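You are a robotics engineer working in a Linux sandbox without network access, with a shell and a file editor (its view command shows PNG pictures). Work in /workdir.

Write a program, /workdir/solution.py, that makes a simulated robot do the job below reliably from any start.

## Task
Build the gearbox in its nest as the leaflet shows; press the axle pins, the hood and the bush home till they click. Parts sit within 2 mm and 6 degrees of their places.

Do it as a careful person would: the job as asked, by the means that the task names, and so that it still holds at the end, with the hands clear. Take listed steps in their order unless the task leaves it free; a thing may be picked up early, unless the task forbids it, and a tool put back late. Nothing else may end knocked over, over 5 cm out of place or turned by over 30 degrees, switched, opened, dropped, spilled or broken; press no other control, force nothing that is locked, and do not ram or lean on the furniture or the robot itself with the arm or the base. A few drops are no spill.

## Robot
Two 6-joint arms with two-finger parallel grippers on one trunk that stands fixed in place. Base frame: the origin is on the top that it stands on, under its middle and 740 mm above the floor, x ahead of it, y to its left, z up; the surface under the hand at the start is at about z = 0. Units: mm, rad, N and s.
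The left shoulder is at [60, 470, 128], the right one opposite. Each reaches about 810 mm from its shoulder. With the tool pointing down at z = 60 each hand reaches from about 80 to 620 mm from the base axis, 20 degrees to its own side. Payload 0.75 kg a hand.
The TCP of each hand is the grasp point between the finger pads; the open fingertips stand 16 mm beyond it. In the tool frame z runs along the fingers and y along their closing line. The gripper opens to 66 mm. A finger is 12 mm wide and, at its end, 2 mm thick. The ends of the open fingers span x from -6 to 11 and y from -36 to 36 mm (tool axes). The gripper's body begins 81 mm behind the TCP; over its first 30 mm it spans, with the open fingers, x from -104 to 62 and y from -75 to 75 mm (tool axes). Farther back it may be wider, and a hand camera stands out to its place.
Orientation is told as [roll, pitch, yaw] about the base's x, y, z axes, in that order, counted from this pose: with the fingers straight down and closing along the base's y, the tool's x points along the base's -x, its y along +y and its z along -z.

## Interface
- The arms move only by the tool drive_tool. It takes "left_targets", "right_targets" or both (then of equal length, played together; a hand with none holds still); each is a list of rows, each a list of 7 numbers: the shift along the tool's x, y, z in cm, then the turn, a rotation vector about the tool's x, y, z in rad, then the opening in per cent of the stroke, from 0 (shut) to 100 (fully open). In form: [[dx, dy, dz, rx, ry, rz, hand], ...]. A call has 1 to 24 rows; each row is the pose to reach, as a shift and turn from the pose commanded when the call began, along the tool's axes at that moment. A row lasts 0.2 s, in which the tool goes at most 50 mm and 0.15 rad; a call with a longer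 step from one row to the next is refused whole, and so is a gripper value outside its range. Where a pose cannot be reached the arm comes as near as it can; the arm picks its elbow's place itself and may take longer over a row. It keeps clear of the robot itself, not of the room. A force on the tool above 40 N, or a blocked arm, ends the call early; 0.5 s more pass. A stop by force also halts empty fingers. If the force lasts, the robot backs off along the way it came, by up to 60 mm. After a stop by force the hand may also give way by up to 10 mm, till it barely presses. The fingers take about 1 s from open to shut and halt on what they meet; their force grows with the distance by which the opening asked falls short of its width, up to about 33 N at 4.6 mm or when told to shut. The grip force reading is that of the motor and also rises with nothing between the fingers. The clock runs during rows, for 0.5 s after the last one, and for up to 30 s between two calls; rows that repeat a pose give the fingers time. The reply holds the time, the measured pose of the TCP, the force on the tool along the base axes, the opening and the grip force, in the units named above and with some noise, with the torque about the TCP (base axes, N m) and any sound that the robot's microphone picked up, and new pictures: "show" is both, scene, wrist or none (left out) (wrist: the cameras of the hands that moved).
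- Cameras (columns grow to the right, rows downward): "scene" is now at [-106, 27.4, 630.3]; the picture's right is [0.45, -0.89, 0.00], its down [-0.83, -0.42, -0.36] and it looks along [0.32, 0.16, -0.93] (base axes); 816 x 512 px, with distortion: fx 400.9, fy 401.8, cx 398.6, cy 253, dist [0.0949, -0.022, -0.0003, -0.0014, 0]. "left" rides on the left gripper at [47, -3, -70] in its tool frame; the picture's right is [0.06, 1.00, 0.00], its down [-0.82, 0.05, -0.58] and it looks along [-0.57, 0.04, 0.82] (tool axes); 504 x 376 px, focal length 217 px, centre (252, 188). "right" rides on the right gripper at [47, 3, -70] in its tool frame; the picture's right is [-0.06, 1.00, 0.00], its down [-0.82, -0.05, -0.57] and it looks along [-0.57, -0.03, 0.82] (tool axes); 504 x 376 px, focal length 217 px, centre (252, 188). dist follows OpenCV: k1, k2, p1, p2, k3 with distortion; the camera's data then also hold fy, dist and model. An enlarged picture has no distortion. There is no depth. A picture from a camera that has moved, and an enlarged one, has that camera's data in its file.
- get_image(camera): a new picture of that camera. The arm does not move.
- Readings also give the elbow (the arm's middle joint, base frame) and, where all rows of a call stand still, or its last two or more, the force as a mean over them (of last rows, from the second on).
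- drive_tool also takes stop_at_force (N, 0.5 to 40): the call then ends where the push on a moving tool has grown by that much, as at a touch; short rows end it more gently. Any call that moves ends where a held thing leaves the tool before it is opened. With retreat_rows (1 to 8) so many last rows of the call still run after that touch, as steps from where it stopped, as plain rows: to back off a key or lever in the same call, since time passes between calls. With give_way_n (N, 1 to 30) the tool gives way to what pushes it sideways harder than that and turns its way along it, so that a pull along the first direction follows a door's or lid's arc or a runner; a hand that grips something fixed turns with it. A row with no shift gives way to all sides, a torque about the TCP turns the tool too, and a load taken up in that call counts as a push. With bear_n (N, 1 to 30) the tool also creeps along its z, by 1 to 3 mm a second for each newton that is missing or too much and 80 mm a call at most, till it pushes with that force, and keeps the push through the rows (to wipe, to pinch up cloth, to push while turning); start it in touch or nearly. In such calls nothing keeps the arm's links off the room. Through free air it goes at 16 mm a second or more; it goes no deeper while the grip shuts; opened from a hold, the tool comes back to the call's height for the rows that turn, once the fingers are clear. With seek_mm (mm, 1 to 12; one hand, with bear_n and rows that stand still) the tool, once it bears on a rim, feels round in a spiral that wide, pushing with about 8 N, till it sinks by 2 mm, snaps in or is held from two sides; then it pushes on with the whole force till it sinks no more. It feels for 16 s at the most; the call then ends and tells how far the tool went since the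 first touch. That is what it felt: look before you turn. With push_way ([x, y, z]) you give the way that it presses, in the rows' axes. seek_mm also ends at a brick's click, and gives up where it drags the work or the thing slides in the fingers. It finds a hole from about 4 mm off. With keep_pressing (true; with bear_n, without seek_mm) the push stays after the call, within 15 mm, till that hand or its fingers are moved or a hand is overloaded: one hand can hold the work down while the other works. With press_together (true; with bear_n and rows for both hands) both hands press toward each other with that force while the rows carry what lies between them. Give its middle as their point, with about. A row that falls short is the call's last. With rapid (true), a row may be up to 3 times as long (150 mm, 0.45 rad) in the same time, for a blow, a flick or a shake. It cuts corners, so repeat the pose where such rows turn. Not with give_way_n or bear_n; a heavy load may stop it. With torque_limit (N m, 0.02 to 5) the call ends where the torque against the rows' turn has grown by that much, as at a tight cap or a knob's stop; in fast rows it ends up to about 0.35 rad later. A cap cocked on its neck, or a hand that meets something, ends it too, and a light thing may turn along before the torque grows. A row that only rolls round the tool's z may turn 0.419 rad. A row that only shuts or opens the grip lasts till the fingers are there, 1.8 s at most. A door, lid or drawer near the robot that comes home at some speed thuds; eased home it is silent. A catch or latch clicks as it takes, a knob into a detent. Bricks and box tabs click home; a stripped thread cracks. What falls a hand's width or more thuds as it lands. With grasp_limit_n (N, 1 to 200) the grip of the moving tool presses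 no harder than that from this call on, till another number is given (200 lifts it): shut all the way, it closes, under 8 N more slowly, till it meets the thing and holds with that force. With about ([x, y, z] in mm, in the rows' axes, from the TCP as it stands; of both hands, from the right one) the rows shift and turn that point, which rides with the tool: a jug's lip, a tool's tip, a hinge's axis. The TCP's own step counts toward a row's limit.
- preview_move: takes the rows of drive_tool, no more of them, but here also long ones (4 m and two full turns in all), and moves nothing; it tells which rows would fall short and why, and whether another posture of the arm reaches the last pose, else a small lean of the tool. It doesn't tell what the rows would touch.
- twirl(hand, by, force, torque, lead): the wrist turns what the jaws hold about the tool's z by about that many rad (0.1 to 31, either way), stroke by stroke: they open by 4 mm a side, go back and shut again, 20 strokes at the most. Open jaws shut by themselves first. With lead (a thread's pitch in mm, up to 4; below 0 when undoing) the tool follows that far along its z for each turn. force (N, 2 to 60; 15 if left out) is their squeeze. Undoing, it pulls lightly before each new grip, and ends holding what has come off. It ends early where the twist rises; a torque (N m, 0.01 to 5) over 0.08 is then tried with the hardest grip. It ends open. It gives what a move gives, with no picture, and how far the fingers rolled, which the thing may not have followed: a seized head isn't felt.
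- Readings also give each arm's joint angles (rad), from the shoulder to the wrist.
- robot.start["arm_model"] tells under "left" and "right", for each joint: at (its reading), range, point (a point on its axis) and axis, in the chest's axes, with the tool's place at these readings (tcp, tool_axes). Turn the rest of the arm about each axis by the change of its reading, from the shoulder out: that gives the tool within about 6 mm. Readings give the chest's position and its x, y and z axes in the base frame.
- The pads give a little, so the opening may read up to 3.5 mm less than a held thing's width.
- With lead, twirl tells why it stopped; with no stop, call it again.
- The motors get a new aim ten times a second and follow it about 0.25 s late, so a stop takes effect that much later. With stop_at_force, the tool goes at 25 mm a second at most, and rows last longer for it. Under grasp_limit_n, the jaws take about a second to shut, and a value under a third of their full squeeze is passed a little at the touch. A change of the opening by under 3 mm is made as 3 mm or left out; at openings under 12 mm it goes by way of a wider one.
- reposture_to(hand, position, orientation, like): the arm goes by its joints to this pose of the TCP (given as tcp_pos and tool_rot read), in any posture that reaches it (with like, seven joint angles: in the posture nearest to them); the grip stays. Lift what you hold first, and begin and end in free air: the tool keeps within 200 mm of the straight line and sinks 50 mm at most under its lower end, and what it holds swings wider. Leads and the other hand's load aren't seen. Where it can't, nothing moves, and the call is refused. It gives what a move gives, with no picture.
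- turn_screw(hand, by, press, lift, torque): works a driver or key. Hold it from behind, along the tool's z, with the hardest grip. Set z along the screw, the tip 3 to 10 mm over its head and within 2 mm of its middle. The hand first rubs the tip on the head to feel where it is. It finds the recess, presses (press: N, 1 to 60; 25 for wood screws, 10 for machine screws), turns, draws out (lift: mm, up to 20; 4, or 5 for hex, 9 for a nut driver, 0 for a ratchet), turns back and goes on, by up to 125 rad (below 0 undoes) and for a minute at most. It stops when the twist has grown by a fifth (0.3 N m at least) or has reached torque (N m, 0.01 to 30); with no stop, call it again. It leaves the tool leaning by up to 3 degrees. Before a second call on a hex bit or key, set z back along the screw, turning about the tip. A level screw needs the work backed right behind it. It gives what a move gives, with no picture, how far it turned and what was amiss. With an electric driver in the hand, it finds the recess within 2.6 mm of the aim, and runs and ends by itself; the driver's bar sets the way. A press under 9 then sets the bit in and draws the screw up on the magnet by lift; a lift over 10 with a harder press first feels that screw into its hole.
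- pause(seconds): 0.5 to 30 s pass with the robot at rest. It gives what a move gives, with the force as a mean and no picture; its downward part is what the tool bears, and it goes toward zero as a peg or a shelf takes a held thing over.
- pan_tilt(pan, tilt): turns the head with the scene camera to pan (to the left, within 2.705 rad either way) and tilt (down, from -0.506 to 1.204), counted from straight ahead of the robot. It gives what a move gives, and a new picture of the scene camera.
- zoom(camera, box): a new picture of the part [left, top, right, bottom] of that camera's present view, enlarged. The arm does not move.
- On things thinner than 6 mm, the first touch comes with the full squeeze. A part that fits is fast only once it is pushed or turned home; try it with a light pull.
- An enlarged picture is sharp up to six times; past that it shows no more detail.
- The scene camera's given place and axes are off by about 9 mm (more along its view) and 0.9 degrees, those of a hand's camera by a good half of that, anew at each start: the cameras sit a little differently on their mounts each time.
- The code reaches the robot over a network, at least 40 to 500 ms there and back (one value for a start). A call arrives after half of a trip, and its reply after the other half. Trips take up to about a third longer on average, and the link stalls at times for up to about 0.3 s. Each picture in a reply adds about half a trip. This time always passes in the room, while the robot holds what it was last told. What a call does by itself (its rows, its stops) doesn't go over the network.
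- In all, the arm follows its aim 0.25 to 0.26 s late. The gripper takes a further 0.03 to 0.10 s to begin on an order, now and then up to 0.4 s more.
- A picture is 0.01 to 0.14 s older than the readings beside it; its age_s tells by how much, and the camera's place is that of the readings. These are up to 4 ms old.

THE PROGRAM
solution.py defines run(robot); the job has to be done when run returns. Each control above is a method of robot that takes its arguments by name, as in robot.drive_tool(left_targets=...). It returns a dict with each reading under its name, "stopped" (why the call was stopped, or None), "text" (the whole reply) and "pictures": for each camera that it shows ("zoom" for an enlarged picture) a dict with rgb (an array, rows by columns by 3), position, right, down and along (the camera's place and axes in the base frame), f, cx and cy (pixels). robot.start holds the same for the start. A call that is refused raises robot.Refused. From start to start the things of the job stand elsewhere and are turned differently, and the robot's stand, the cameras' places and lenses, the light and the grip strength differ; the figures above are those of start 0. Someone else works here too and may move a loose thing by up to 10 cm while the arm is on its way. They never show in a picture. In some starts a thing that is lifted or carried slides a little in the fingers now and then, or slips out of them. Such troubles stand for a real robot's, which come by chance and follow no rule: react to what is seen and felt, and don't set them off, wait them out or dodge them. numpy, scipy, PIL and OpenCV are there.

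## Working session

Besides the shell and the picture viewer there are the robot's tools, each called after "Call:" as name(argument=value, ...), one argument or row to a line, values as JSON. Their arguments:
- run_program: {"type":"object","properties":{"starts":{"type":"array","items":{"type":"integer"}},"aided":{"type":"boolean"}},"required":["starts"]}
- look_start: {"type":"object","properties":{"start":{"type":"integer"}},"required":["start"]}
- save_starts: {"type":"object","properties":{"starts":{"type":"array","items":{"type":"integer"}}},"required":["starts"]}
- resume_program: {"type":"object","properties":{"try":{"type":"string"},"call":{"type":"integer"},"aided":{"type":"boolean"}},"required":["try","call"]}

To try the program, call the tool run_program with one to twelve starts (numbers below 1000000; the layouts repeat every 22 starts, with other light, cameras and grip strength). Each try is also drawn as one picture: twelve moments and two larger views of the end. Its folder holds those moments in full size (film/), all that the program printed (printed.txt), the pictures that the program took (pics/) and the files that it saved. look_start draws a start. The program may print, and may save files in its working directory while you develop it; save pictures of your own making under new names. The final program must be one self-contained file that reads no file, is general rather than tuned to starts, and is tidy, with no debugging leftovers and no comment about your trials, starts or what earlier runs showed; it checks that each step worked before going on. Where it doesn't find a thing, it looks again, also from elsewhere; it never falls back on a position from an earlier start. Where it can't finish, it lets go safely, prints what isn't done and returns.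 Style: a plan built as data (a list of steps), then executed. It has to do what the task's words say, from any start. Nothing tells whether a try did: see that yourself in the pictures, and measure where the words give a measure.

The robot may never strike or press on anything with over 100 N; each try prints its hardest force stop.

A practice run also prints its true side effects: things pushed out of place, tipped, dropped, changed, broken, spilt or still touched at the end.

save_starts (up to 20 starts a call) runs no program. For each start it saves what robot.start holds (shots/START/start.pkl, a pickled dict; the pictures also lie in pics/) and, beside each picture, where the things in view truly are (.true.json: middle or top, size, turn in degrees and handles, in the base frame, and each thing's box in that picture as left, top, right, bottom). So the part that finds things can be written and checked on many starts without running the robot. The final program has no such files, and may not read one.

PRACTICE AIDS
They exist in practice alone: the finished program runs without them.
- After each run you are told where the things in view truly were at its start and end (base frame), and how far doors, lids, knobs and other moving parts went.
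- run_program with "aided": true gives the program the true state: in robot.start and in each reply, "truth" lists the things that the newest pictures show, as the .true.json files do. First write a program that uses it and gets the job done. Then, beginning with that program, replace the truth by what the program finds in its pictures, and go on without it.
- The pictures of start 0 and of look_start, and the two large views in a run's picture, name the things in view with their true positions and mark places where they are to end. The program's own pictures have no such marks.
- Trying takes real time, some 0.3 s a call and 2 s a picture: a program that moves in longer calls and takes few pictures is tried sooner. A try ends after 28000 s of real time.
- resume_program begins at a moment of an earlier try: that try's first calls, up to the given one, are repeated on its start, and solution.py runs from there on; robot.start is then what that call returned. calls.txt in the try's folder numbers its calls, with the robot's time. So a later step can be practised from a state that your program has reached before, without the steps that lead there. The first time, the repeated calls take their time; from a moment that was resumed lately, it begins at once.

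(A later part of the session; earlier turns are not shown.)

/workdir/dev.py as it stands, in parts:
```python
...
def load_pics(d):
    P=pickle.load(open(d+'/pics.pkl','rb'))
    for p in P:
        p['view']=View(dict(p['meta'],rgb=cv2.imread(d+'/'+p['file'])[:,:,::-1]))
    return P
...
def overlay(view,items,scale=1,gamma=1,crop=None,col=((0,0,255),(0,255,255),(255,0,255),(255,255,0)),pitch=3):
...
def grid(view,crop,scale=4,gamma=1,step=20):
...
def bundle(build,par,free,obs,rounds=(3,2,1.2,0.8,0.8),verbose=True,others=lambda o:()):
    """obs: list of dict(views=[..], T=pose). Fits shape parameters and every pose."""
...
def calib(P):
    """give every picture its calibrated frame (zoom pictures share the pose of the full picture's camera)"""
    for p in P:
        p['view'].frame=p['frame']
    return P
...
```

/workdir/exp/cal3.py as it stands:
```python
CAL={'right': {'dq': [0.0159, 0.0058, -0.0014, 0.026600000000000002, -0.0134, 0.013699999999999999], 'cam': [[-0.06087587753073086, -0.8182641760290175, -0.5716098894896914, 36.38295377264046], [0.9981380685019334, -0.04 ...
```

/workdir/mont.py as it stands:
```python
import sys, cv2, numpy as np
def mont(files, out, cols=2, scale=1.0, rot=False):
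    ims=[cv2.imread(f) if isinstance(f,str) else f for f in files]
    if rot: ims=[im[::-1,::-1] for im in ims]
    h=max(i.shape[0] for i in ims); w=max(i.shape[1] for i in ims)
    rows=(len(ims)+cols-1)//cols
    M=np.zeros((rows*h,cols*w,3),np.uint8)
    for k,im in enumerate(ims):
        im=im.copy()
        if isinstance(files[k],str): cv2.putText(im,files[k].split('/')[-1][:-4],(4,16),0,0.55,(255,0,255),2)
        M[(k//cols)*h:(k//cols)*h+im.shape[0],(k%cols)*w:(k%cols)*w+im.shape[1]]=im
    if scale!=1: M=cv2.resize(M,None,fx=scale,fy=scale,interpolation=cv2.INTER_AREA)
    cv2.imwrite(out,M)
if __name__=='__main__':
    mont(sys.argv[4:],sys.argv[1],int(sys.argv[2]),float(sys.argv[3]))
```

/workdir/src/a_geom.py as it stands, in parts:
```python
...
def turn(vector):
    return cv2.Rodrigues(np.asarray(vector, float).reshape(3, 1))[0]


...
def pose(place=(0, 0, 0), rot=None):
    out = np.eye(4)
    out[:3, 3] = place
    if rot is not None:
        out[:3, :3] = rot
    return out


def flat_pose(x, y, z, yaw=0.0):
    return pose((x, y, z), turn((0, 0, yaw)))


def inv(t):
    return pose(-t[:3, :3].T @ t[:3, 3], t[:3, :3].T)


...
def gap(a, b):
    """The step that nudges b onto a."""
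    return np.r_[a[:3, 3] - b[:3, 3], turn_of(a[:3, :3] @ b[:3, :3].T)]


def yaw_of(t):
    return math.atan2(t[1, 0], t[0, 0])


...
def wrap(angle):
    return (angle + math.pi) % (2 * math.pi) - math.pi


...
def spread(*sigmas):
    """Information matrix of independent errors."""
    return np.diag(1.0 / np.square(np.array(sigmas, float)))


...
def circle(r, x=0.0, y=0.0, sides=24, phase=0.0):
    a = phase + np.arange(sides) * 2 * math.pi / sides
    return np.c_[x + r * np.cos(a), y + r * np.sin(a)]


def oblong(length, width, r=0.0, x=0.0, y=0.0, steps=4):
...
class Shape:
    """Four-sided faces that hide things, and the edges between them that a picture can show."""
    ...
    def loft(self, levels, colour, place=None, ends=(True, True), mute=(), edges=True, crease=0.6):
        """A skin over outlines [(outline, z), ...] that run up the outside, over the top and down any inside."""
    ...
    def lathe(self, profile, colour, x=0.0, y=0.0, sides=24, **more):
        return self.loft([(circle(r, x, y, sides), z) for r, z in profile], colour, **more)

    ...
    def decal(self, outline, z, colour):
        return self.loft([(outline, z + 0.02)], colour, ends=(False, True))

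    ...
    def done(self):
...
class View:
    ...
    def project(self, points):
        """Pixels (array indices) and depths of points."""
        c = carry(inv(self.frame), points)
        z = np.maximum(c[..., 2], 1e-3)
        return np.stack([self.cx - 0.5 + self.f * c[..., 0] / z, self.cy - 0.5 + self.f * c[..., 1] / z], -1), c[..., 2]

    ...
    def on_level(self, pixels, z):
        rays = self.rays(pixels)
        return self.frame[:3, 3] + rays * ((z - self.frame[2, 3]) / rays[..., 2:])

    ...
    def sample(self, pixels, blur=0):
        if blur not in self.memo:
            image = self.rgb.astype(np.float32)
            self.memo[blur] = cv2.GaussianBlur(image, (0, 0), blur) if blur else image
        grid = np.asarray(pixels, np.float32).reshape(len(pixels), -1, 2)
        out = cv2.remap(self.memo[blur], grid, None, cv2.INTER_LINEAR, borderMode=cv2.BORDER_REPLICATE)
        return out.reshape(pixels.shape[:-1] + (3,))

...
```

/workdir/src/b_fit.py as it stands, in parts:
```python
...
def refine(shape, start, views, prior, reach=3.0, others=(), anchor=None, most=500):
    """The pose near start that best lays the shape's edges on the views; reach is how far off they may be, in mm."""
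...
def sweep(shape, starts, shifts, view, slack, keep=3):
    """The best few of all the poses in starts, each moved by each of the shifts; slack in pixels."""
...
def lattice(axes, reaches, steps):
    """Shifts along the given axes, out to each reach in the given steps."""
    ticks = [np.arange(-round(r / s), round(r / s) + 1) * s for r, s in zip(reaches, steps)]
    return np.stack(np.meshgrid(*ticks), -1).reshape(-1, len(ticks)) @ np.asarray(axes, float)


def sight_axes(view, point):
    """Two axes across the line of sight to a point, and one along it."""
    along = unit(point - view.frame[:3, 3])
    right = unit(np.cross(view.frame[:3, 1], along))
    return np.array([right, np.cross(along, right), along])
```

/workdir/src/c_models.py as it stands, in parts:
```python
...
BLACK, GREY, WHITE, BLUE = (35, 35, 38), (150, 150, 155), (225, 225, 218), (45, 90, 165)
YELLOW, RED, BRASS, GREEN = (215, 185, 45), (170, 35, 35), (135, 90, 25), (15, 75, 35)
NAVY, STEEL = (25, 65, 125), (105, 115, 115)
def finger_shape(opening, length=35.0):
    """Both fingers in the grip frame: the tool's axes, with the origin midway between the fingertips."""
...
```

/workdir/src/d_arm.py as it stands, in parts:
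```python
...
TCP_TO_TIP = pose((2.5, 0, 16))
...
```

View /workdir/v/a.png

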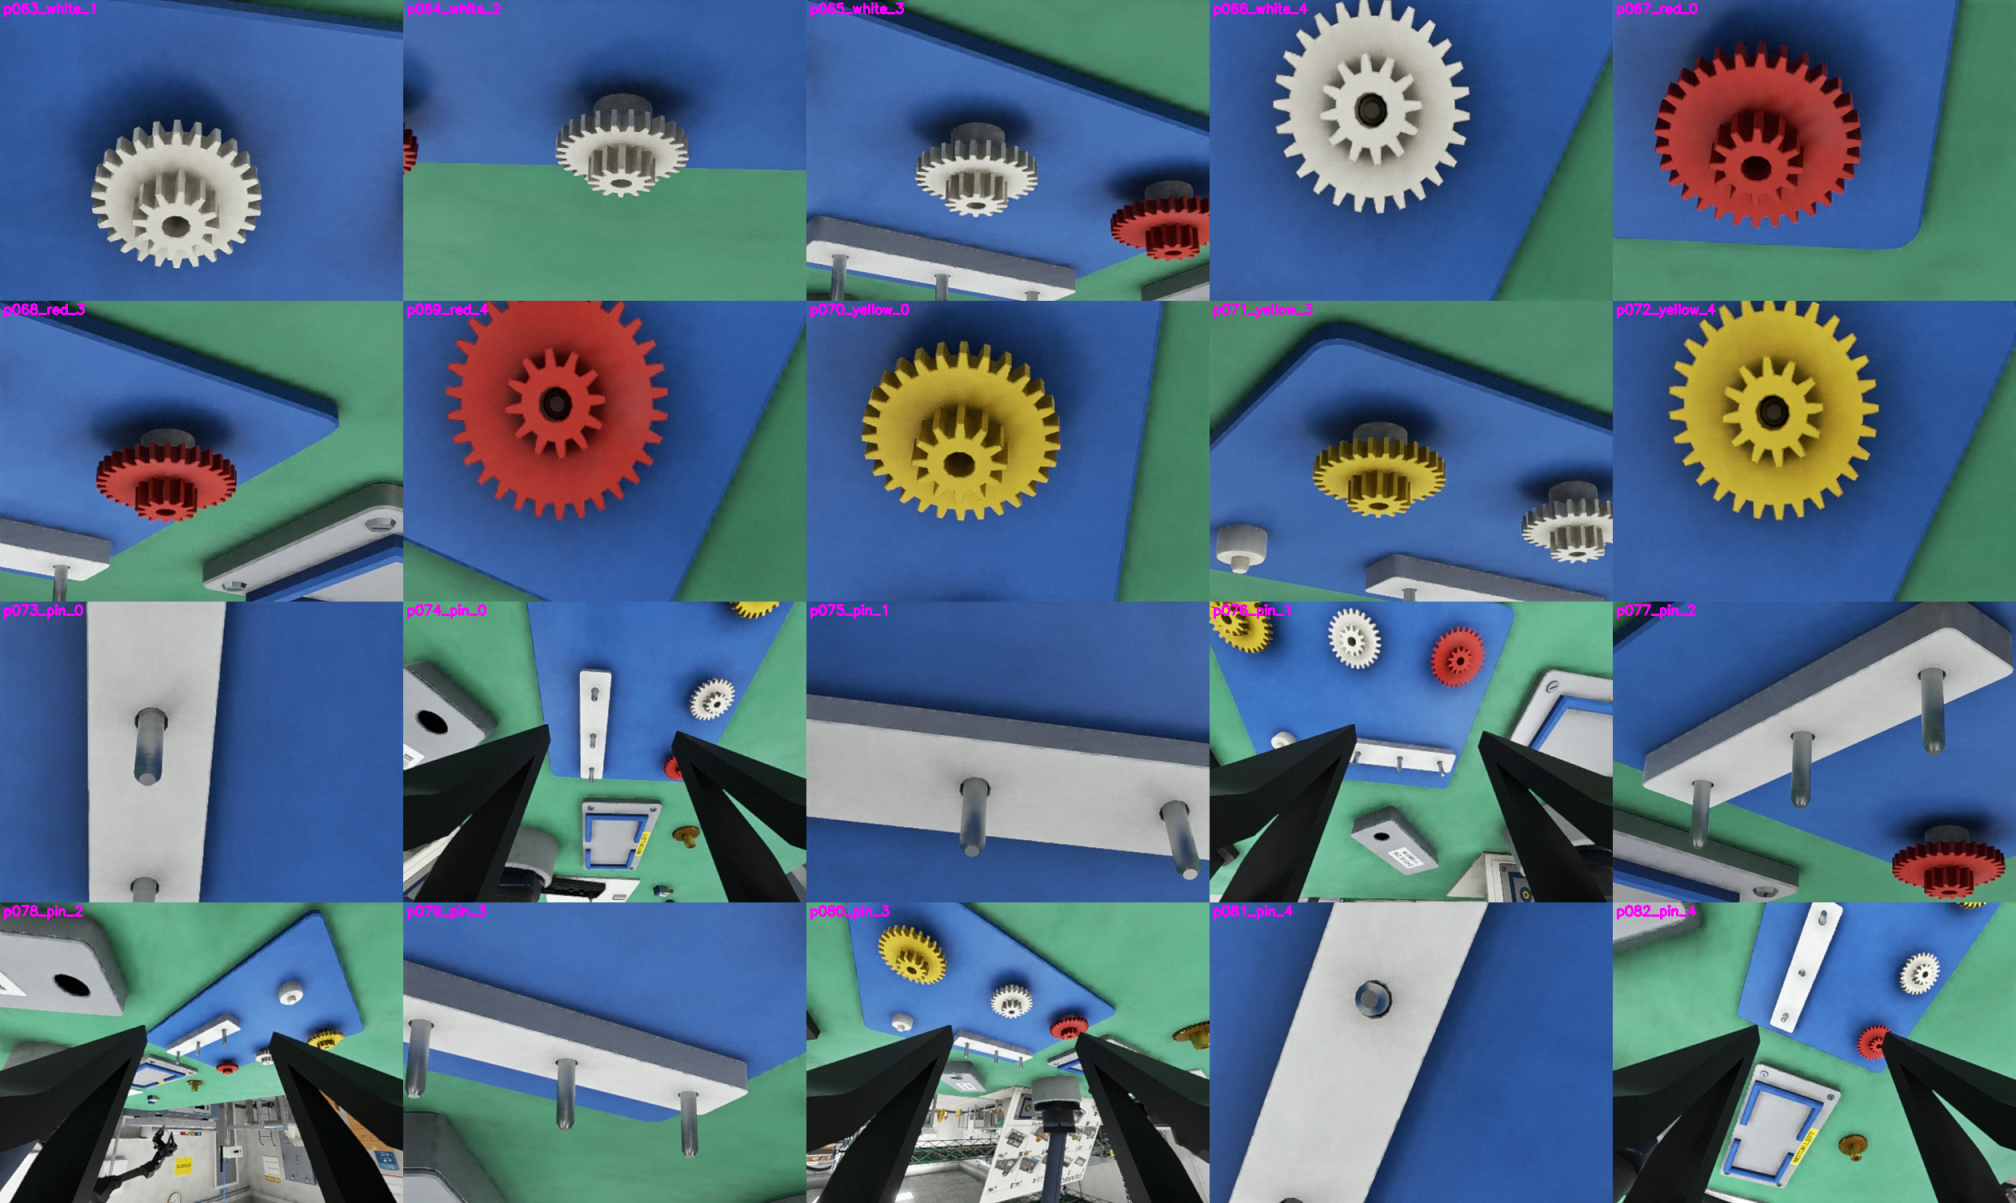

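```bash
cd /workdir && cat > exp/parts.py <<'E'
from dev import *
from cal3 import CAL
class K:
    def __init__(s,k): s.__dict__.update(k)
def hood(**k):
    k=K(k); s=Shape()
    o=lambda d:oblong(k.L-2*d,k.W-2*d,k.r-d,steps=3)
    s.loft([(o(0),0),(o(0),k.h-k.c),(o(k.c),k.h)],GREY,mute=(1,))
    s.decal(oblong(k.ll,k.lw,0,k.lx,k.ly),k.h,WHITE)
    s.decal(circle(k.hr,k.hx,k.hy),k.h,BLACK)
    return s.done()
HOOD=dict(L=132,W=58,r=5,h=20.3,c=0.8,ll=50,lw=26,lx=-18,ly=0,hr=9,hx=43.2,hy=-1)
def bush(**k):
    k=K(k); s=Shape()
    s.lathe([(k.r0,0),(k.r0,k.z0),(k.R,k.z0),(k.R,k.h-k.c),(k.R-k.c,k.h),(k.ri+k.ci,k.h),(k.ri,k.h-k.ci),(k.ri,0)],BLUE,ends=(False,False),mute=(1,))
    return s.done()
BUSH=dict(r0=9,z0=3,R=12.5,h=11,c=0.8,ri=7,ci=0.8)
def teeth(n,tip,root,wt=0.13,wr=0.27):
    a=(np.arange(n)[:,None]+np.array([-wr,-wt,wt,wr]))*2*math.pi/n
    r=np.tile([root,tip,tip,root],(n,1))
    return np.c_[(r*np.cos(a)).ravel(),(r*np.sin(a)).ravel()]
def gear(**k):
    k=K(k); s=Shape()
    o=teeth(int(k.n),k.R,k.R-k.d,k.wt,k.wr)
    s.loft([(o,0),(o,k.t)],WHITE,crease=-1)
    s.lathe([(6.6,k.t),(6.6,k.h)],WHITE,edges=False)
    s.decal(circle(k.b),k.h,BLACK)
    return s.done()
GEAR=dict(n=24,R=13,d=2.2,t=4,h=10,b=2.2,wt=.13,wr=.27)
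def outgear(**k):
    k=K(k); s=Shape()
    o=teeth(int(k.n),k.R,k.R-k.d,k.wt,k.wr)
    s.loft([(o,0),(o,k.t)],BRASS,crease=-1)
    s.lathe([(k.hr,k.t),(k.hr,k.h-k.c),(k.hr-k.c,k.h)],BRASS,ends=(False,True))
    s.decal(circle(k.b),k.h,BLACK)
    return s.done()
OUT=dict(n=34,R=18,d=2.2,t=4,h=20,b=2.6,hr=6,c=1,wt=.13,wr=.27)
def driver(**k):
    k=K(k); s=Shape()
    o=oblong(k.L,k.W,1.0,steps=2)
    s.loft([(o,0),(o,k.t)],GREEN)
    c=oblong(k.cl,k.cw,0.7,steps=1)
    s.loft([(c,k.t),(c,k.h)],WHITE,ends=(False,True))
    s.decal(oblong(k.sl,k.sw),k.h,BLACK)
    for x in(-k.hx,k.hx): s.decal(circle(k.hr,x,0,12),k.t,BLACK)
    return s.done()
DRIVER=dict(L=30,W=16,t=1.6,cl=12,cw=12,h=13,sl=8,sw=4,hx=11,hr=1.9)
ALONG_X=pose((0,0,0),np.array([[0,0,1],[1,0,0],[0,1,0.]]))
def motor(**k):
    k=K(k); s=Shape()
    o=lambda d:oblong(k.bx1-k.bx0-2*d,k.W-2*d,k.c*1.01-d,(k.bx0+k.bx1)/2,0,steps=1)
    s.loft([(o(k.c),0),(o(0),k.c),(o(0),k.h-k.c),(o(k.c),k.h)],GREY,crease=0.9)
    o=lambda d:oblong(k.bx0-k.x0-2*d,k.cw-2*d,0,(k.bx0+k.x0)/2,0)
    s.loft([(o(0),k.h-k.ch),(o(0),k.ch-0.7),(o(0.7),k.ch)],BLUE,mute=(1,))
    s.decal(oblong(k.ll,k.lw,0,k.lx,0),k.h,WHITE)
    pl=pose((0,0,k.sz))@ALONG_X
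    s.lathe([(k.sr,k.bx1),(k.sr,k.wx)],STEEL,place=pl,sides=10,ends=(False,False),mute=(0,1))
    s.lathe([(k.wr,k.wx),(k.wr,k.x1)],BRASS,place=pl,sides=14)
    return s.done()
MOTOR=dict(x0=-22,bx0=-18.5,bx1=3,W=20,h=15,c=2,cw=19,ch=14.5,ll=14,lw=10,lx=-7.7,sz=6,sr=1,wx=11.5,x1=22,wr=3.2)
def rack(**k):
    k=K(k); s=Shape()
    o=oblong(k.L,k.W,k.r,steps=2)
    s.loft([(o,0),(o,k.h)],WHITE)
    for x in(-k.p,0,k.p):
        s.lathe([(k.pr,k.h),(k.pr,k.ph-k.pc),(k.pt,k.ph)],STEEL,x,0,sides=16,ends=(False,True),mute=(0,1))
        s.decal(circle(k.hr,x,0,16),k.h,BLACK)
    return s.done()
RACK=dict(L=96,W=18,r=2,h=8,p=35,pr=2,ph=24,pc=2,pt=1.1,hr=2.5)
def run(name,build,par,fixed,P,groups,T0,yaws=(0,),show=None,reach=2.5):
    sh=build(**par); obs=[]
    for g in groups:
        vs=[P[i]['view'] for i in g]; p=P[g[0]]
        G=p['frame']@inv(inv(TCP_TO_TIP)@np.array(CAL[p['side']]['cam']))
        for v in vs: v.covers=[(finger_shape(66,70),G)]
        v=vs[len(vs)//2]; ax=sight_axes(v,T0[:3,3])
        c=sweep(sh,[T0@flat_pose(0,0,0,np.radians(y)) for y in yaws],lattice(ax,(8,8,4),(.5,.5,4)),v,4,4)
        ft=max((refine(sh,T,vs,spread(5,5,3,.02,.02,.05),reach) for T in c),key=lambda f:f.score)
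        T1=pose(T0[:3,3],T0[:3,:3]@turn((0,0,wrap(yaw_of(ft.pose)-yaw_of(T0)))))
        obs.append(dict(views=vs,T=ft.pose,T0=T1,prior=spread(2,2,2,.01,.01,.1)*10,g=g))
    par=bundle(build,par,[k for k in par if k not in fixed],obs,rounds=(3,3,2,2,1.5,1.2,1,1,1,.8,.8))
    for o in obs: print('   ',name,round(o['score'],2),gap(o['T'],T0)*[1,1,1,57,57,57])
    sh=build(**par)
    return [overlay(o['views'][len(o['views'])//2],[(sh,o['T'])],1,0.7,pitch=2) for o in obs]
if __name__=='__main__':
    P=calib(load_pics('runs/008_start3')); Q=calib(load_pics('runs/009_start3'))
    F=lambda x,y,z,a:flat_pose(x,y,z,np.radians(a))
    ims=[]
    ims+=run('bush',bush,BUSH,('R','r0'),Q,[[i] for i in range(5)],F(306,-284,0,0))
    ims+=run('out',outgear,OUT,('n','R'),Q,[[i] for i in range(5,9)],F(235,41,0,-130),yaws=np.arange(-5,5.5,1.5))
    ims+=run('white',gear,GEAR,('n','R'),P,[[i] for i in range(62,67)],F(179,237,13,89),yaws=np.arange(-7.5,7.5,2))[:1]
    ims+=run('motor',motor,MOTOR,('x0','W'),P,[[i] for i in range(5)],F(265,-186,0,-15))
    ims+=run('driver',driver,DRIVER,('L',),P,[[i] for i in range(5,10)],F(179,-360,0,15))
    mont(ims,'v/a.png',5,0.8)
    ims=run('hood',hood,HOOD,('L',),P,[[84,85,86],[88,89,90],[92,93,94]],F(-48,186,0,37),yaws=(-2,0,2))
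    ims+=run('rack',rack,RACK,('p',),P,[[74,73],[76,75],[78,77],[80,79],[82,81]],F(99,202,5,89),yaws=(-2,0,2))
    ims+=run('red',gear,dict(GEAR,n=28,R=15),('n','R'),P,[[67],[68],[69]],F(179,177,13,89),yaws=np.arange(-7.5,7.5,2))[:2]
    ims+=run('yellow',gear,dict(GEAR,n=26,R=14),('n','R'),P,[[70],[71],[72]],F(180,297,13,89),yaws=np.arange(-7.5,7.5,2))[:2]
    mont(ims,'v/b.png',4,1)
E
time ./r exp/parts.py
```

```text
score 0.83 z0=0.83(0.04) h=8.54(0.04) c=0.01(0.01) ri=7.28(0.01) ci=-0.01(0.01)
    bush 0.87 [-0.31  7.13  0.1  -0.44  0.12  4.4 ]
    bush 0.91 [-1.73  7.58 -0.17 -0.48  0.18  5.57]
    bush 0.77 [ 0.47  8.71  2.35 -0.1  -0.55  3.67]
    bush 0.73 [-3.31  7.35 -0.02 -0.18  0.3  -2.02]
    bush 0.87 [-0.19  6.98  0.87 -0.92  0.11  5.31]
score 0.502 d=1.88(0.02) t=4.13(0.03) h=19.60(0.04) b=2.87(0.02) hr=6.59(0.01) c=0.76(0.02) wt=0.17(0.00) wr=0.18(0.01)
    out 0.53 [-10.92   2.95   2.63  -0.33  -0.2    3.49]
    out 0.5 [-6.48  3.67  2.66 -0.22 -0.05 -0.54]
    out 0.42 [-7.86  6.67 -0.68 -0.08 -0.44 -0.41]
    out 0.55 [-8.73 -0.04 -0.03  0.06  0.19 -3.24]
score 0.48 d=1.65(0.02) t=3.73(0.02) h=10.47(0.04) b=1.90(0.02) wt=0.14(0.00) wr=0.27(0.00)
    white 0.45 [-7.91  3.67  1.12  0.35 -0.16  1.46]
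    white 0.44 [-6.77  3.78  3.75 -0.23  0.03  6.51]
    white 0.51 [-2.95  2.84  0.89 -0.29 -0.27 -7.74]
    white 0.65 [-6.22  4.83  4.19 -0.15 -0.07  7.24]
    white 0.35 [-8.39  3.97  1.34  0.13  0.07 -0.88]
score 0.592 bx0=-19.35(0.02) bx1=2.99(0.03) h=16.06(0.04) c=2.10(0.01) cw=20.13(0.04) ch=15.90(0.04) ll=14.91(0.03) lw=9.00(0.03) lx=-7.96(0.02) sz=7.55(0.05) sr=0.20(0.02) wx=11.51(0.04) x1=19.93(0.05) wr=2.61(0.02)
    motor 0.5 [-2.11  5.16 -1.44 -0.26 -0.71  1.12]
    motor 0.56 [-2.58  4.66 -1.01 -0.47  0.05  1.  ]
    motor 0.69 [-3.01  6.81 -0.01  0.03  0.03  0.41]
    motor 0.57 [-4.24  1.25 -0.69 -0.93  0.1   1.9 ]
    motor 0.64 [-2.04  5.8  -0.76 -0.14 -0.15  1.2 ]
score 0.835 W=16.03(0.02) t=1.26(0.03) cl=12.15(0.02) cw=12.17(0.02) h=12.48(0.04) sl=8.89(0.05) sw=3.87(0.03) hx=11.09(0.02) hr=1.98(0.02)
    driver 0.85 [ 2.7   3.19 -0.37 -0.39 -0.03  1.63]
    driver 0.85 [ 0.72  3.38 -0.95 -0.59  0.12  1.39]
    driver 0.75 [ 2.83  5.45  0.86  0.18 -0.05  1.36]
    driver 0.83 [2.16 6.63 1.92 0.2  0.01 1.4 ]
    driver 0.89 [ 1.42  1.56  0.12 -0.49  0.38  1.53]
score 0.83 W=58.01(0.04) r=4.86(0.07) h=19.50(0.08) c=-0.05(0.03) ll=54.87(0.06) lw=26.30(0.03) lx=-18.83(0.04) ly=-0.50(0.01) hr=9.20(0.01) hx=42.98(0.03) hy=-1.16(0.02)
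    hood 0.9 [-7.14  5.6   2.01 -0.57  0.14 -0.43]
    hood 0.75 [-9.    5.48  1.68 -0.62 -0.46 -0.41]
    hood 0.84 [-8.18  4.14  2.71 -0.52  0.05 -0.41]
score 0.862 L=94.49(0.07) W=20.26(0.02) r=2.20(0.09) h=7.57(0.02) pr=1.99(0.01) ph=23.42(0.04) pc=1.74(0.11) pt=1.11(0.02) hr=2.26(0.02)
    rack 0.88 [-8.54  3.08  0.87 -0.25 -0.09  0.12]
    rack 0.87 [-9.89  5.01  1.8   0.02 -0.37  0.11]
    rack 0.89 [-6.36  1.7   3.19 -1.18 -0.41 -0.18]
    rack 0.76 [-8.6   5.96  4.92  0.63  0.54 -1.76]
    rack 0.92 [-8.68  4.5   0.74 -0.01 -0.03  0.07]
score 0.41 d=1.29(0.02) t=3.91(0.03) h=9.93(0.07) b=1.50(0.03) wt=0.12(0.00) wr=0.26(0.01)
    red 0.38 [-8.14  1.72  0.2  -0.28  0.08 -5.95]
    red 0.51 [-7.27  5.1   5.27  0.14  0.21 -7.08]
    red 0.33 [-8.71  2.26  0.72 -0.04 -0.13 -3.41]
score 0.477 d=1.75(0.02) t=3.74(0.03) h=10.43(0.06) b=1.56(0.02) wt=0.14(0.00) wr=0.29(0.01)
    yellow 0.43 [-6.84  3.16  0.47 -0.06 -0.55  3.97]
    yellow 0.67 [-6.3   4.18  4.18 -0.39 -0.13  6.66]
    yellow 0.34 [-6.81  2.57  0.73 -0.18 -0.12 -5.31]
real	0m21.176s
user	0m22.230s
sys	0m1.133s
```

View /workdir/v/a.png

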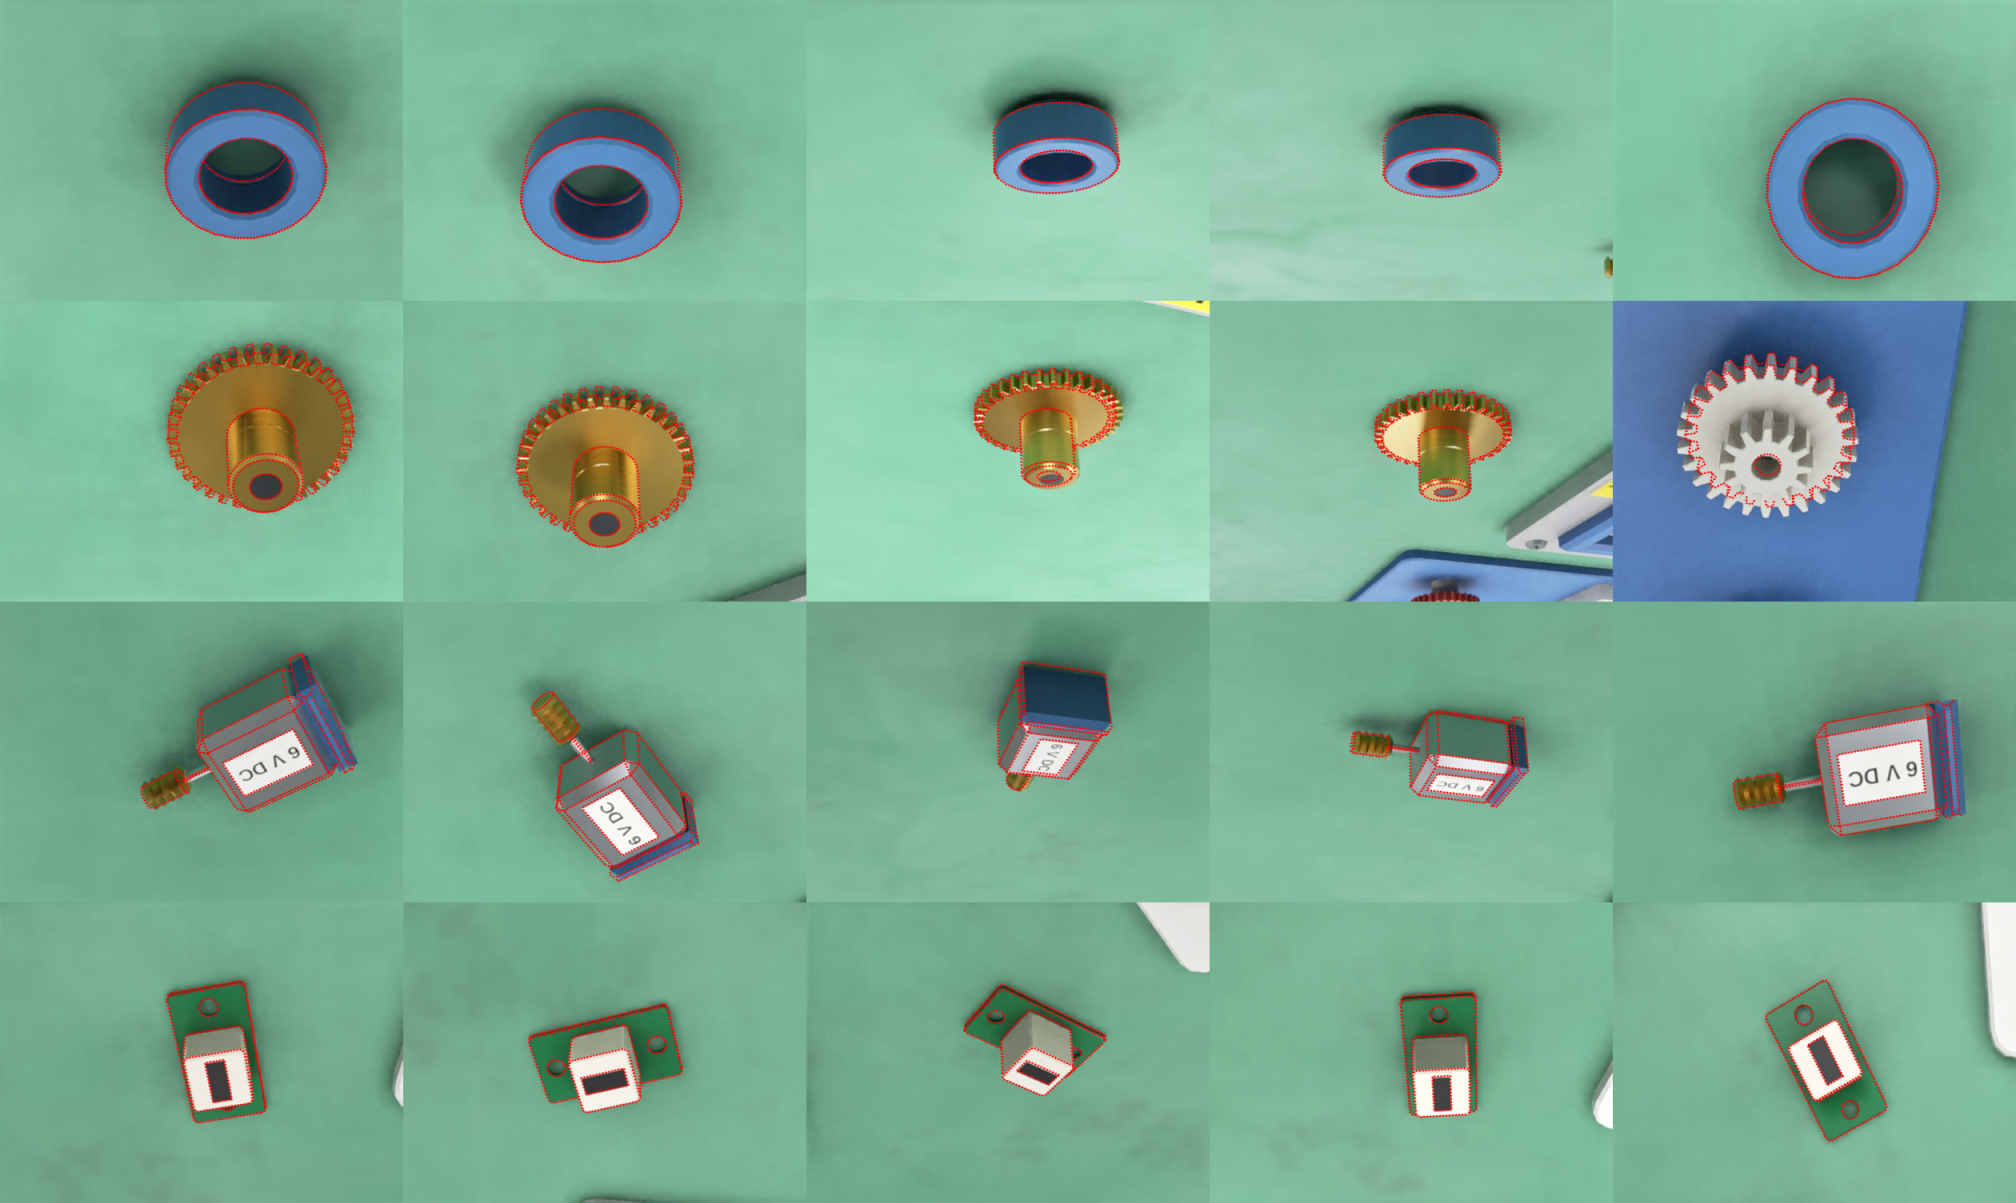

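```bash
cd /workdir && cat > exp/t.py <<'E'
from dev import *
P=calib(load_pics('runs/008_start3')); Q=calib(load_pics('runs/009_start3'))
ims=[]
for S,i,uv,z,R in((P,66,(203,139),17,13),(P,69,(192,128),17,15),(P,72,(200,138),17,14),(Q,5,(326,172),4,18)):
    v=S[i]['view']; c=v.on_level(np.array(uv,float),z)
    a=np.linspace(0,2*np.pi,1440,endpoint=False); rs=np.arange(0,20,0.1)
    pts=c+np.stack([rs[:,None]*np.cos(a),rs[:,None]*np.sin(a),0*rs[:,None]*a],-1)
    im=v.sample(v.project(pts)[0]); ims.append(im[:,:,::-1].astype(np.uint8))
    g=im[:,:,0]-im[:,:,2]
    for lo,hi in((45,75),(R*10-25,R*10)):
        sp=np.abs(np.fft.rfft(g[lo:hi],axis=1)).mean(0); sp[:6]=0; print(i,np.argsort(-sp)[:3])
mont(ims,'v/a.png',1,1)
E
./r exp/t.py
```

```text
66 [12 24 11]
66 [26 25 52]
69 [12 11 13]
69 [30 90 31]
72 [12 11 13]
72 [28 27 84]
5 [6 7 8]
5 [34 35 31]
```

View /workdir/v/a.png

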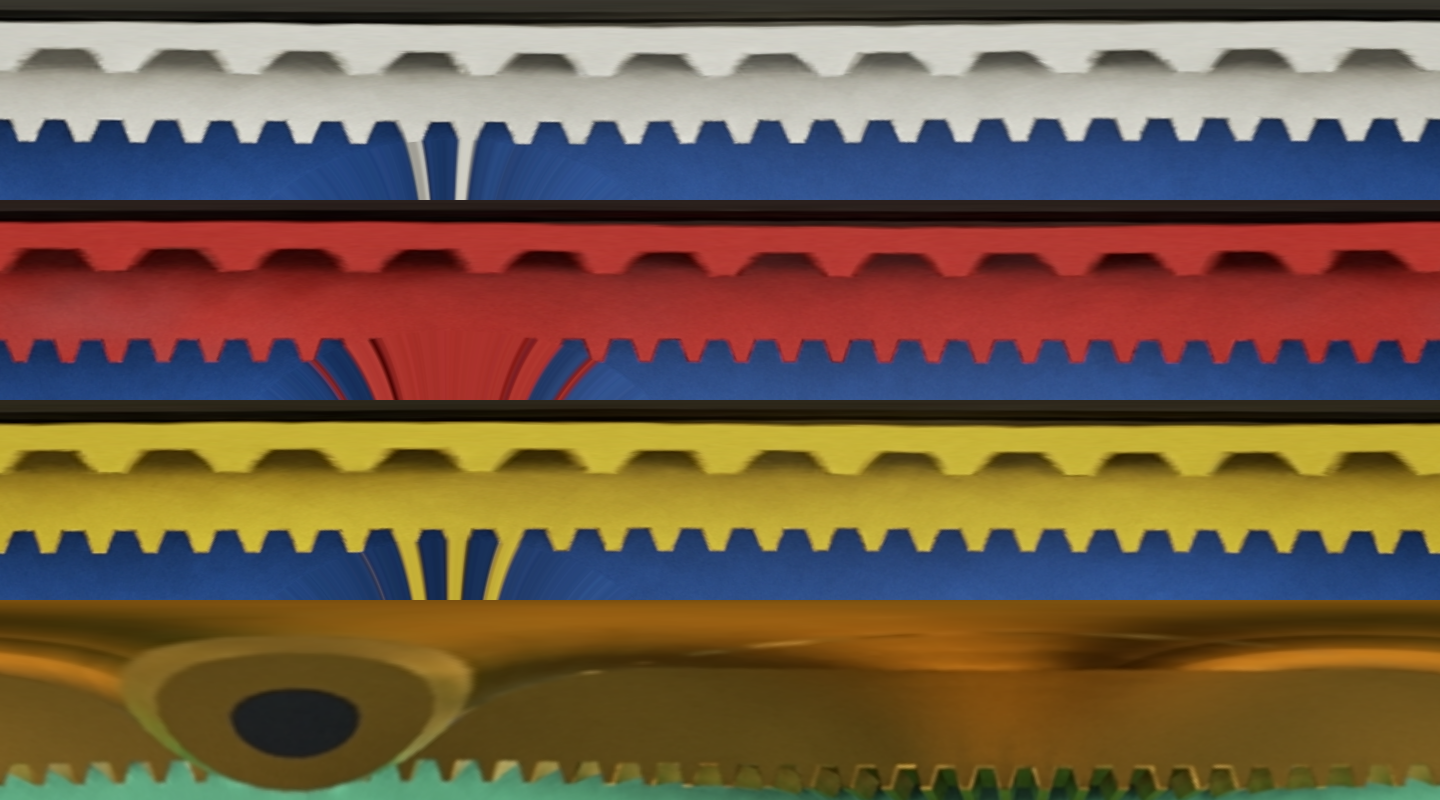

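```bash
cd /workdir && cat > exp/t.py <<'E'
from parts import *
P=calib(load_pics('runs/008_start3')); Q=calib(load_pics('runs/009_start3'))
F=lambda x,y,z,a:flat_pose(x,y,z,np.radians(a))
ims=[]
ims+=run('out',outgear,dict(OUT,n=36,R=19,hr=7),('n','R'),Q,[[i] for i in range(5,9)],F(227,44,0,-130),yaws=np.arange(-5,5.5,1.5))[1:3]
ims+=run('white',gear,dict(GEAR,n=26,R=14),('n','R'),P,[[i] for i in range(62,67)],F(171,241,14,89),yaws=np.arange(-7.5,7.5,2))[0:3:2]
ims+=run('red',gear,dict(GEAR,n=30,R=16),('n','R'),P,[[67],[68],[69]],F(171,180,14,89),yaws=np.arange(-7.5,7.5,2))[:1]
ims+=run('yellow',gear,dict(GEAR,n=28,R=15),('n','R'),P,[[70],[71],[72]],F(172,300,14,89),yaws=np.arange(-7.5,7.5,2))[:1]
ims+=run('motor',motor,dict(MOTOR,x0=-23,bx0=-19.5,h=15,ch=15,cw=20,sz=7.5,x1=20,wr=3),('bx1','W','sr'),P,[[i] for i in range(5)],F(262,-181,0,-15),reach=1)[::2]
ims+=run('hood',hood,dict(HOOD,ll=55,lx=-19,c=1),('L','c'),P,[[84,85,86],[88,89,90],[92,93,94]],F(-56,191,1,37),yaws=(-2,0,2))
mont(ims,'v/a.png',4,1)
E
./r exp/t.py
```

```text
score 0.748 d=2.14(0.02) t=3.64(0.03) h=19.80(0.03) b=3.02(0.02) hr=6.97(0.01) c=0.87(0.02) wt=0.12(0.00) wr=0.31(0.01)
    out 0.74 [-1.9   3.49 -2.29 -0.31 -0.18  0.8 ]
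    out 0.77 [-2.58  2.93 -2.79 -0.35 -0.13  0.68]
    out 0.73 [-0.98  4.06  0.27  0.2  -0.11  0.75]
    out 0.75 [-3.6   2.92 -3.   -0.22  0.22  1.07]
score 0.906 d=2.16(0.01) t=3.78(0.02) h=9.76(0.03) b=2.21(0.01) wt=0.14(0.00) wr=0.32(0.00)
    white 0.94 [-0.24 -1.16  0.63  0.05  0.3   0.14]
    white 0.93 [-1.31 -0.53  0.79  0.1   0.34  0.14]
    white 0.84 [ 1.66 -0.88  2.14 -0.34 -0.32  0.35]
    white 0.84 [-1.59 -0.48  2.17 -0.05  0.67 -0.18]
    white 0.98 [-0.15 -1.18  0.88  0.09  0.04  0.1 ]
score 0.906 d=2.17(0.01) t=3.80(0.03) h=9.80(0.05) b=2.26(0.01) wt=0.13(0.00) wr=0.31(0.00)
    red 0.92 [-1.33 -0.42  0.5   0.13  0.31  0.08]
    red 0.83 [-3.47  0.23  2.75  0.03  0.63 -0.22]
    red 0.96 [-1.56  0.07  0.64  0.08  0.07  0.02]
score 0.917 d=2.17(0.01) t=3.82(0.03) h=9.82(0.05) b=2.25(0.01) wt=0.13(0.00) wr=0.31(0.00)
    yellow 0.93 [ 0.24 -0.24  0.18 -0.04  0.35  0.18]
    yellow 0.85 [-1.53 -0.06  2.24 -0.15  0.71 -0.14]
    yellow 0.97 [0.06 0.01 0.41 0.09 0.07 0.15]
score 0.619 x0=-22.27(0.03) bx0=-19.66(0.02) h=15.81(0.04) c=2.05(0.01) cw=20.14(0.05) ch=15.69(0.04) ll=15.03(0.03) lw=9.03(0.03) lx=-8.04(0.02) sz=7.42(0.05) wx=11.42(0.03) x1=19.32(0.04) wr=2.88(0.02)
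    motor 0.54 [ 0.35  0.1  -1.06  0.01  1.1   1.9 ]
    motor 0.59 [-0.02  0.2  -1.84 -0.46 -0.35  0.83]
    motor 0.67 [-0.19  1.82  0.31  0.12  0.38  0.72]
    motor 0.62 [-1.52 -0.8  -2.14 -0.32  0.18  0.69]
    motor 0.69 [ 1.01  0.87 -1.44 -0.15 -0.29  1.19]
score 0.804 W=59.16(0.03) r=7.11(0.05) h=16.57(0.04) ll=53.87(0.05) lw=25.87(0.02) lx=-18.41(0.03) ly=-0.48(0.01) hr=9.05(0.01) hx=42.34(0.02) hy=-1.12(0.02)
    hood 0.89 [ 0.21  1.41  5.62 -0.7  -0.04 -0.41]
    hood 0.72 [-0.01  1.21  5.42 -0.68 -0.21 -0.41]
    hood 0.8 [ 0.95  1.99  6.51 -0.34  0.02 -0.28]
```

View /workdir/v/a.png

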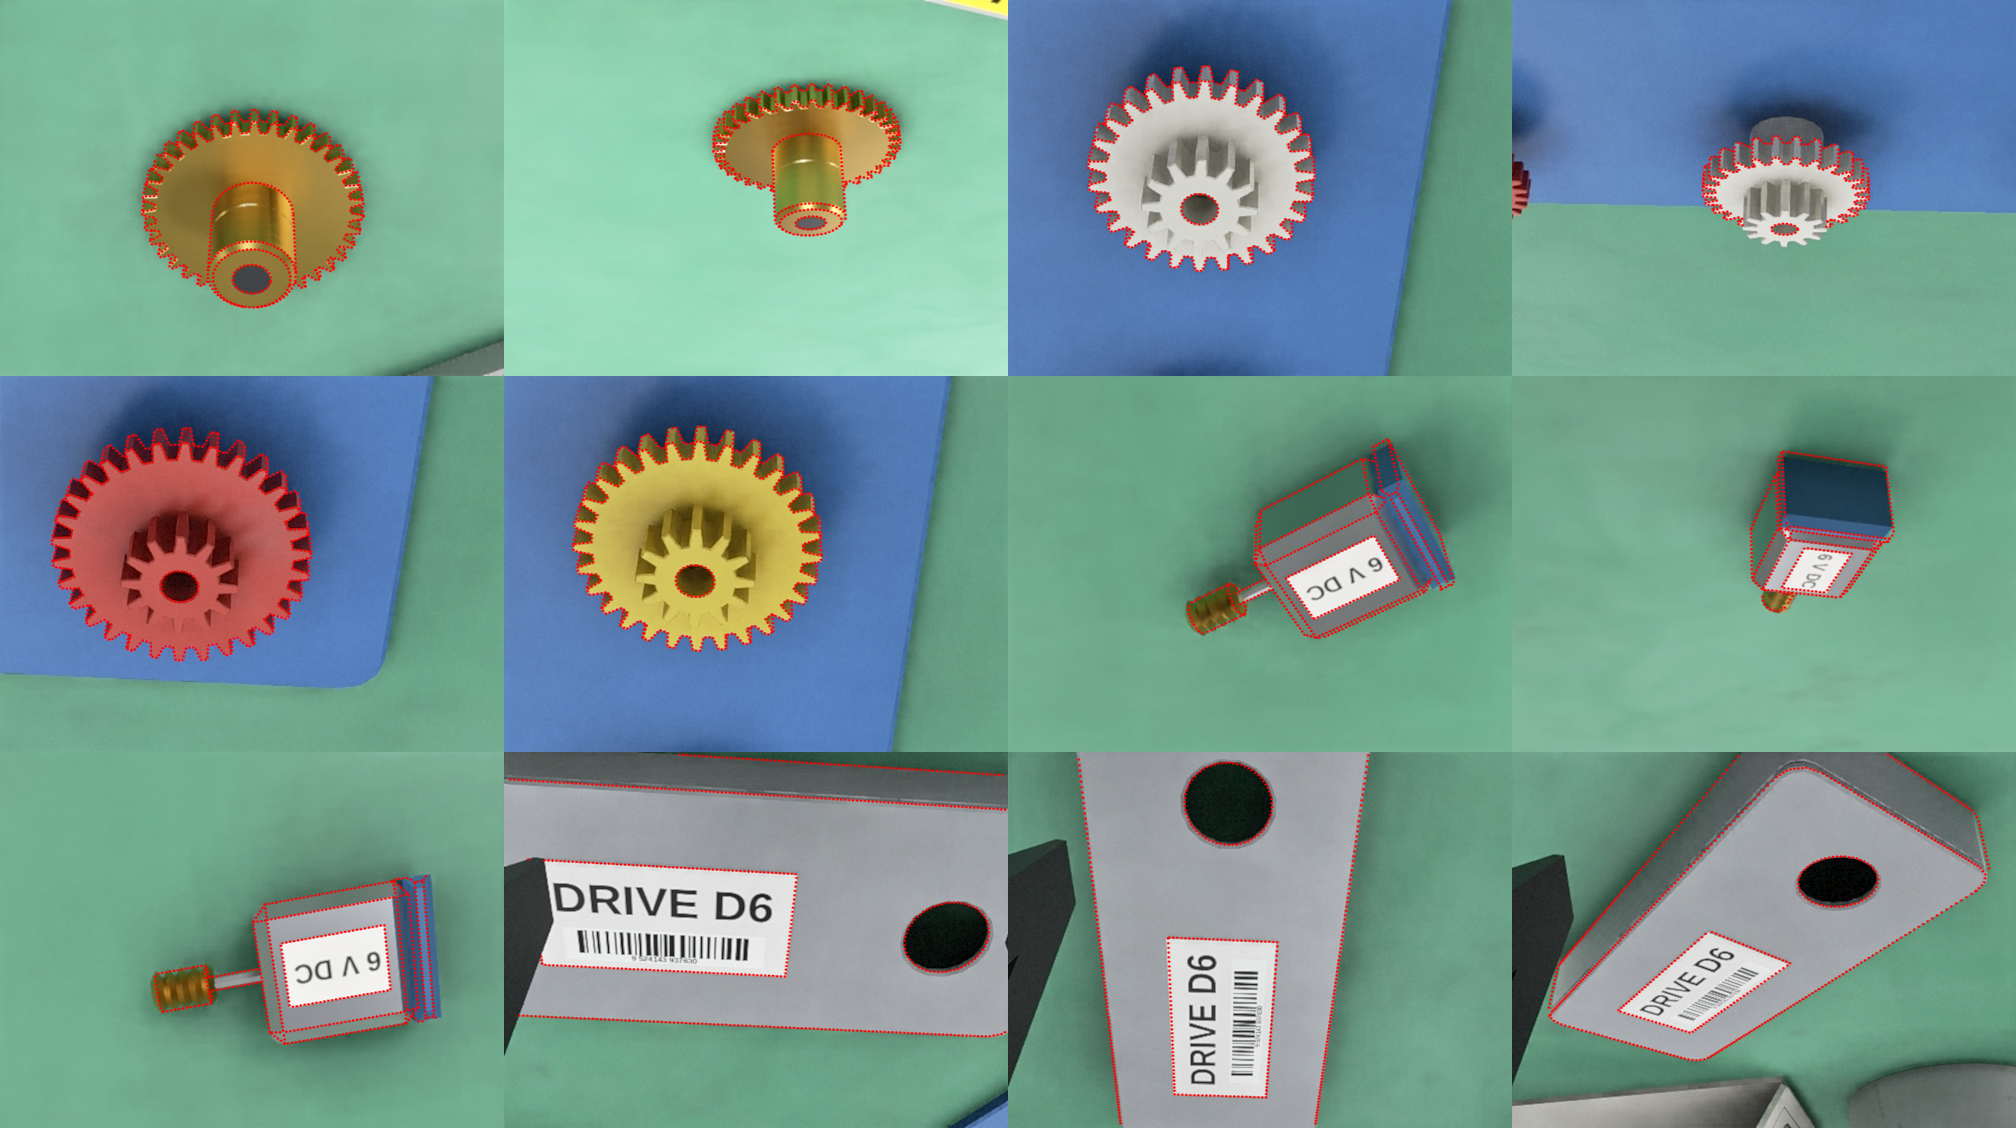

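```bash
cd /workdir && cat > exp/t.py <<'E'
from parts import *
P=calib(load_pics('runs/008_start3')); Q=calib(load_pics('runs/009_start3'))
mont([grid(P[4]['view'],(240,100,460,310),3,0.7,50),grid(P[3]['view'],(190,100,410,310),3,0.7,50),grid(P[1]['view'],(160,150,380,360),3,0.7,50),
grid(P[94]['view'],(100,10,320,220),3,0.7,50),grid(P[90]['view'],(40,50,260,260),3,0.7,50),grid(Q[2]['view'],(200,70,420,280),3,0.45,50)],'v/a.png',3,1)
E
./r exp/t.py
```

```text
(no output)
```

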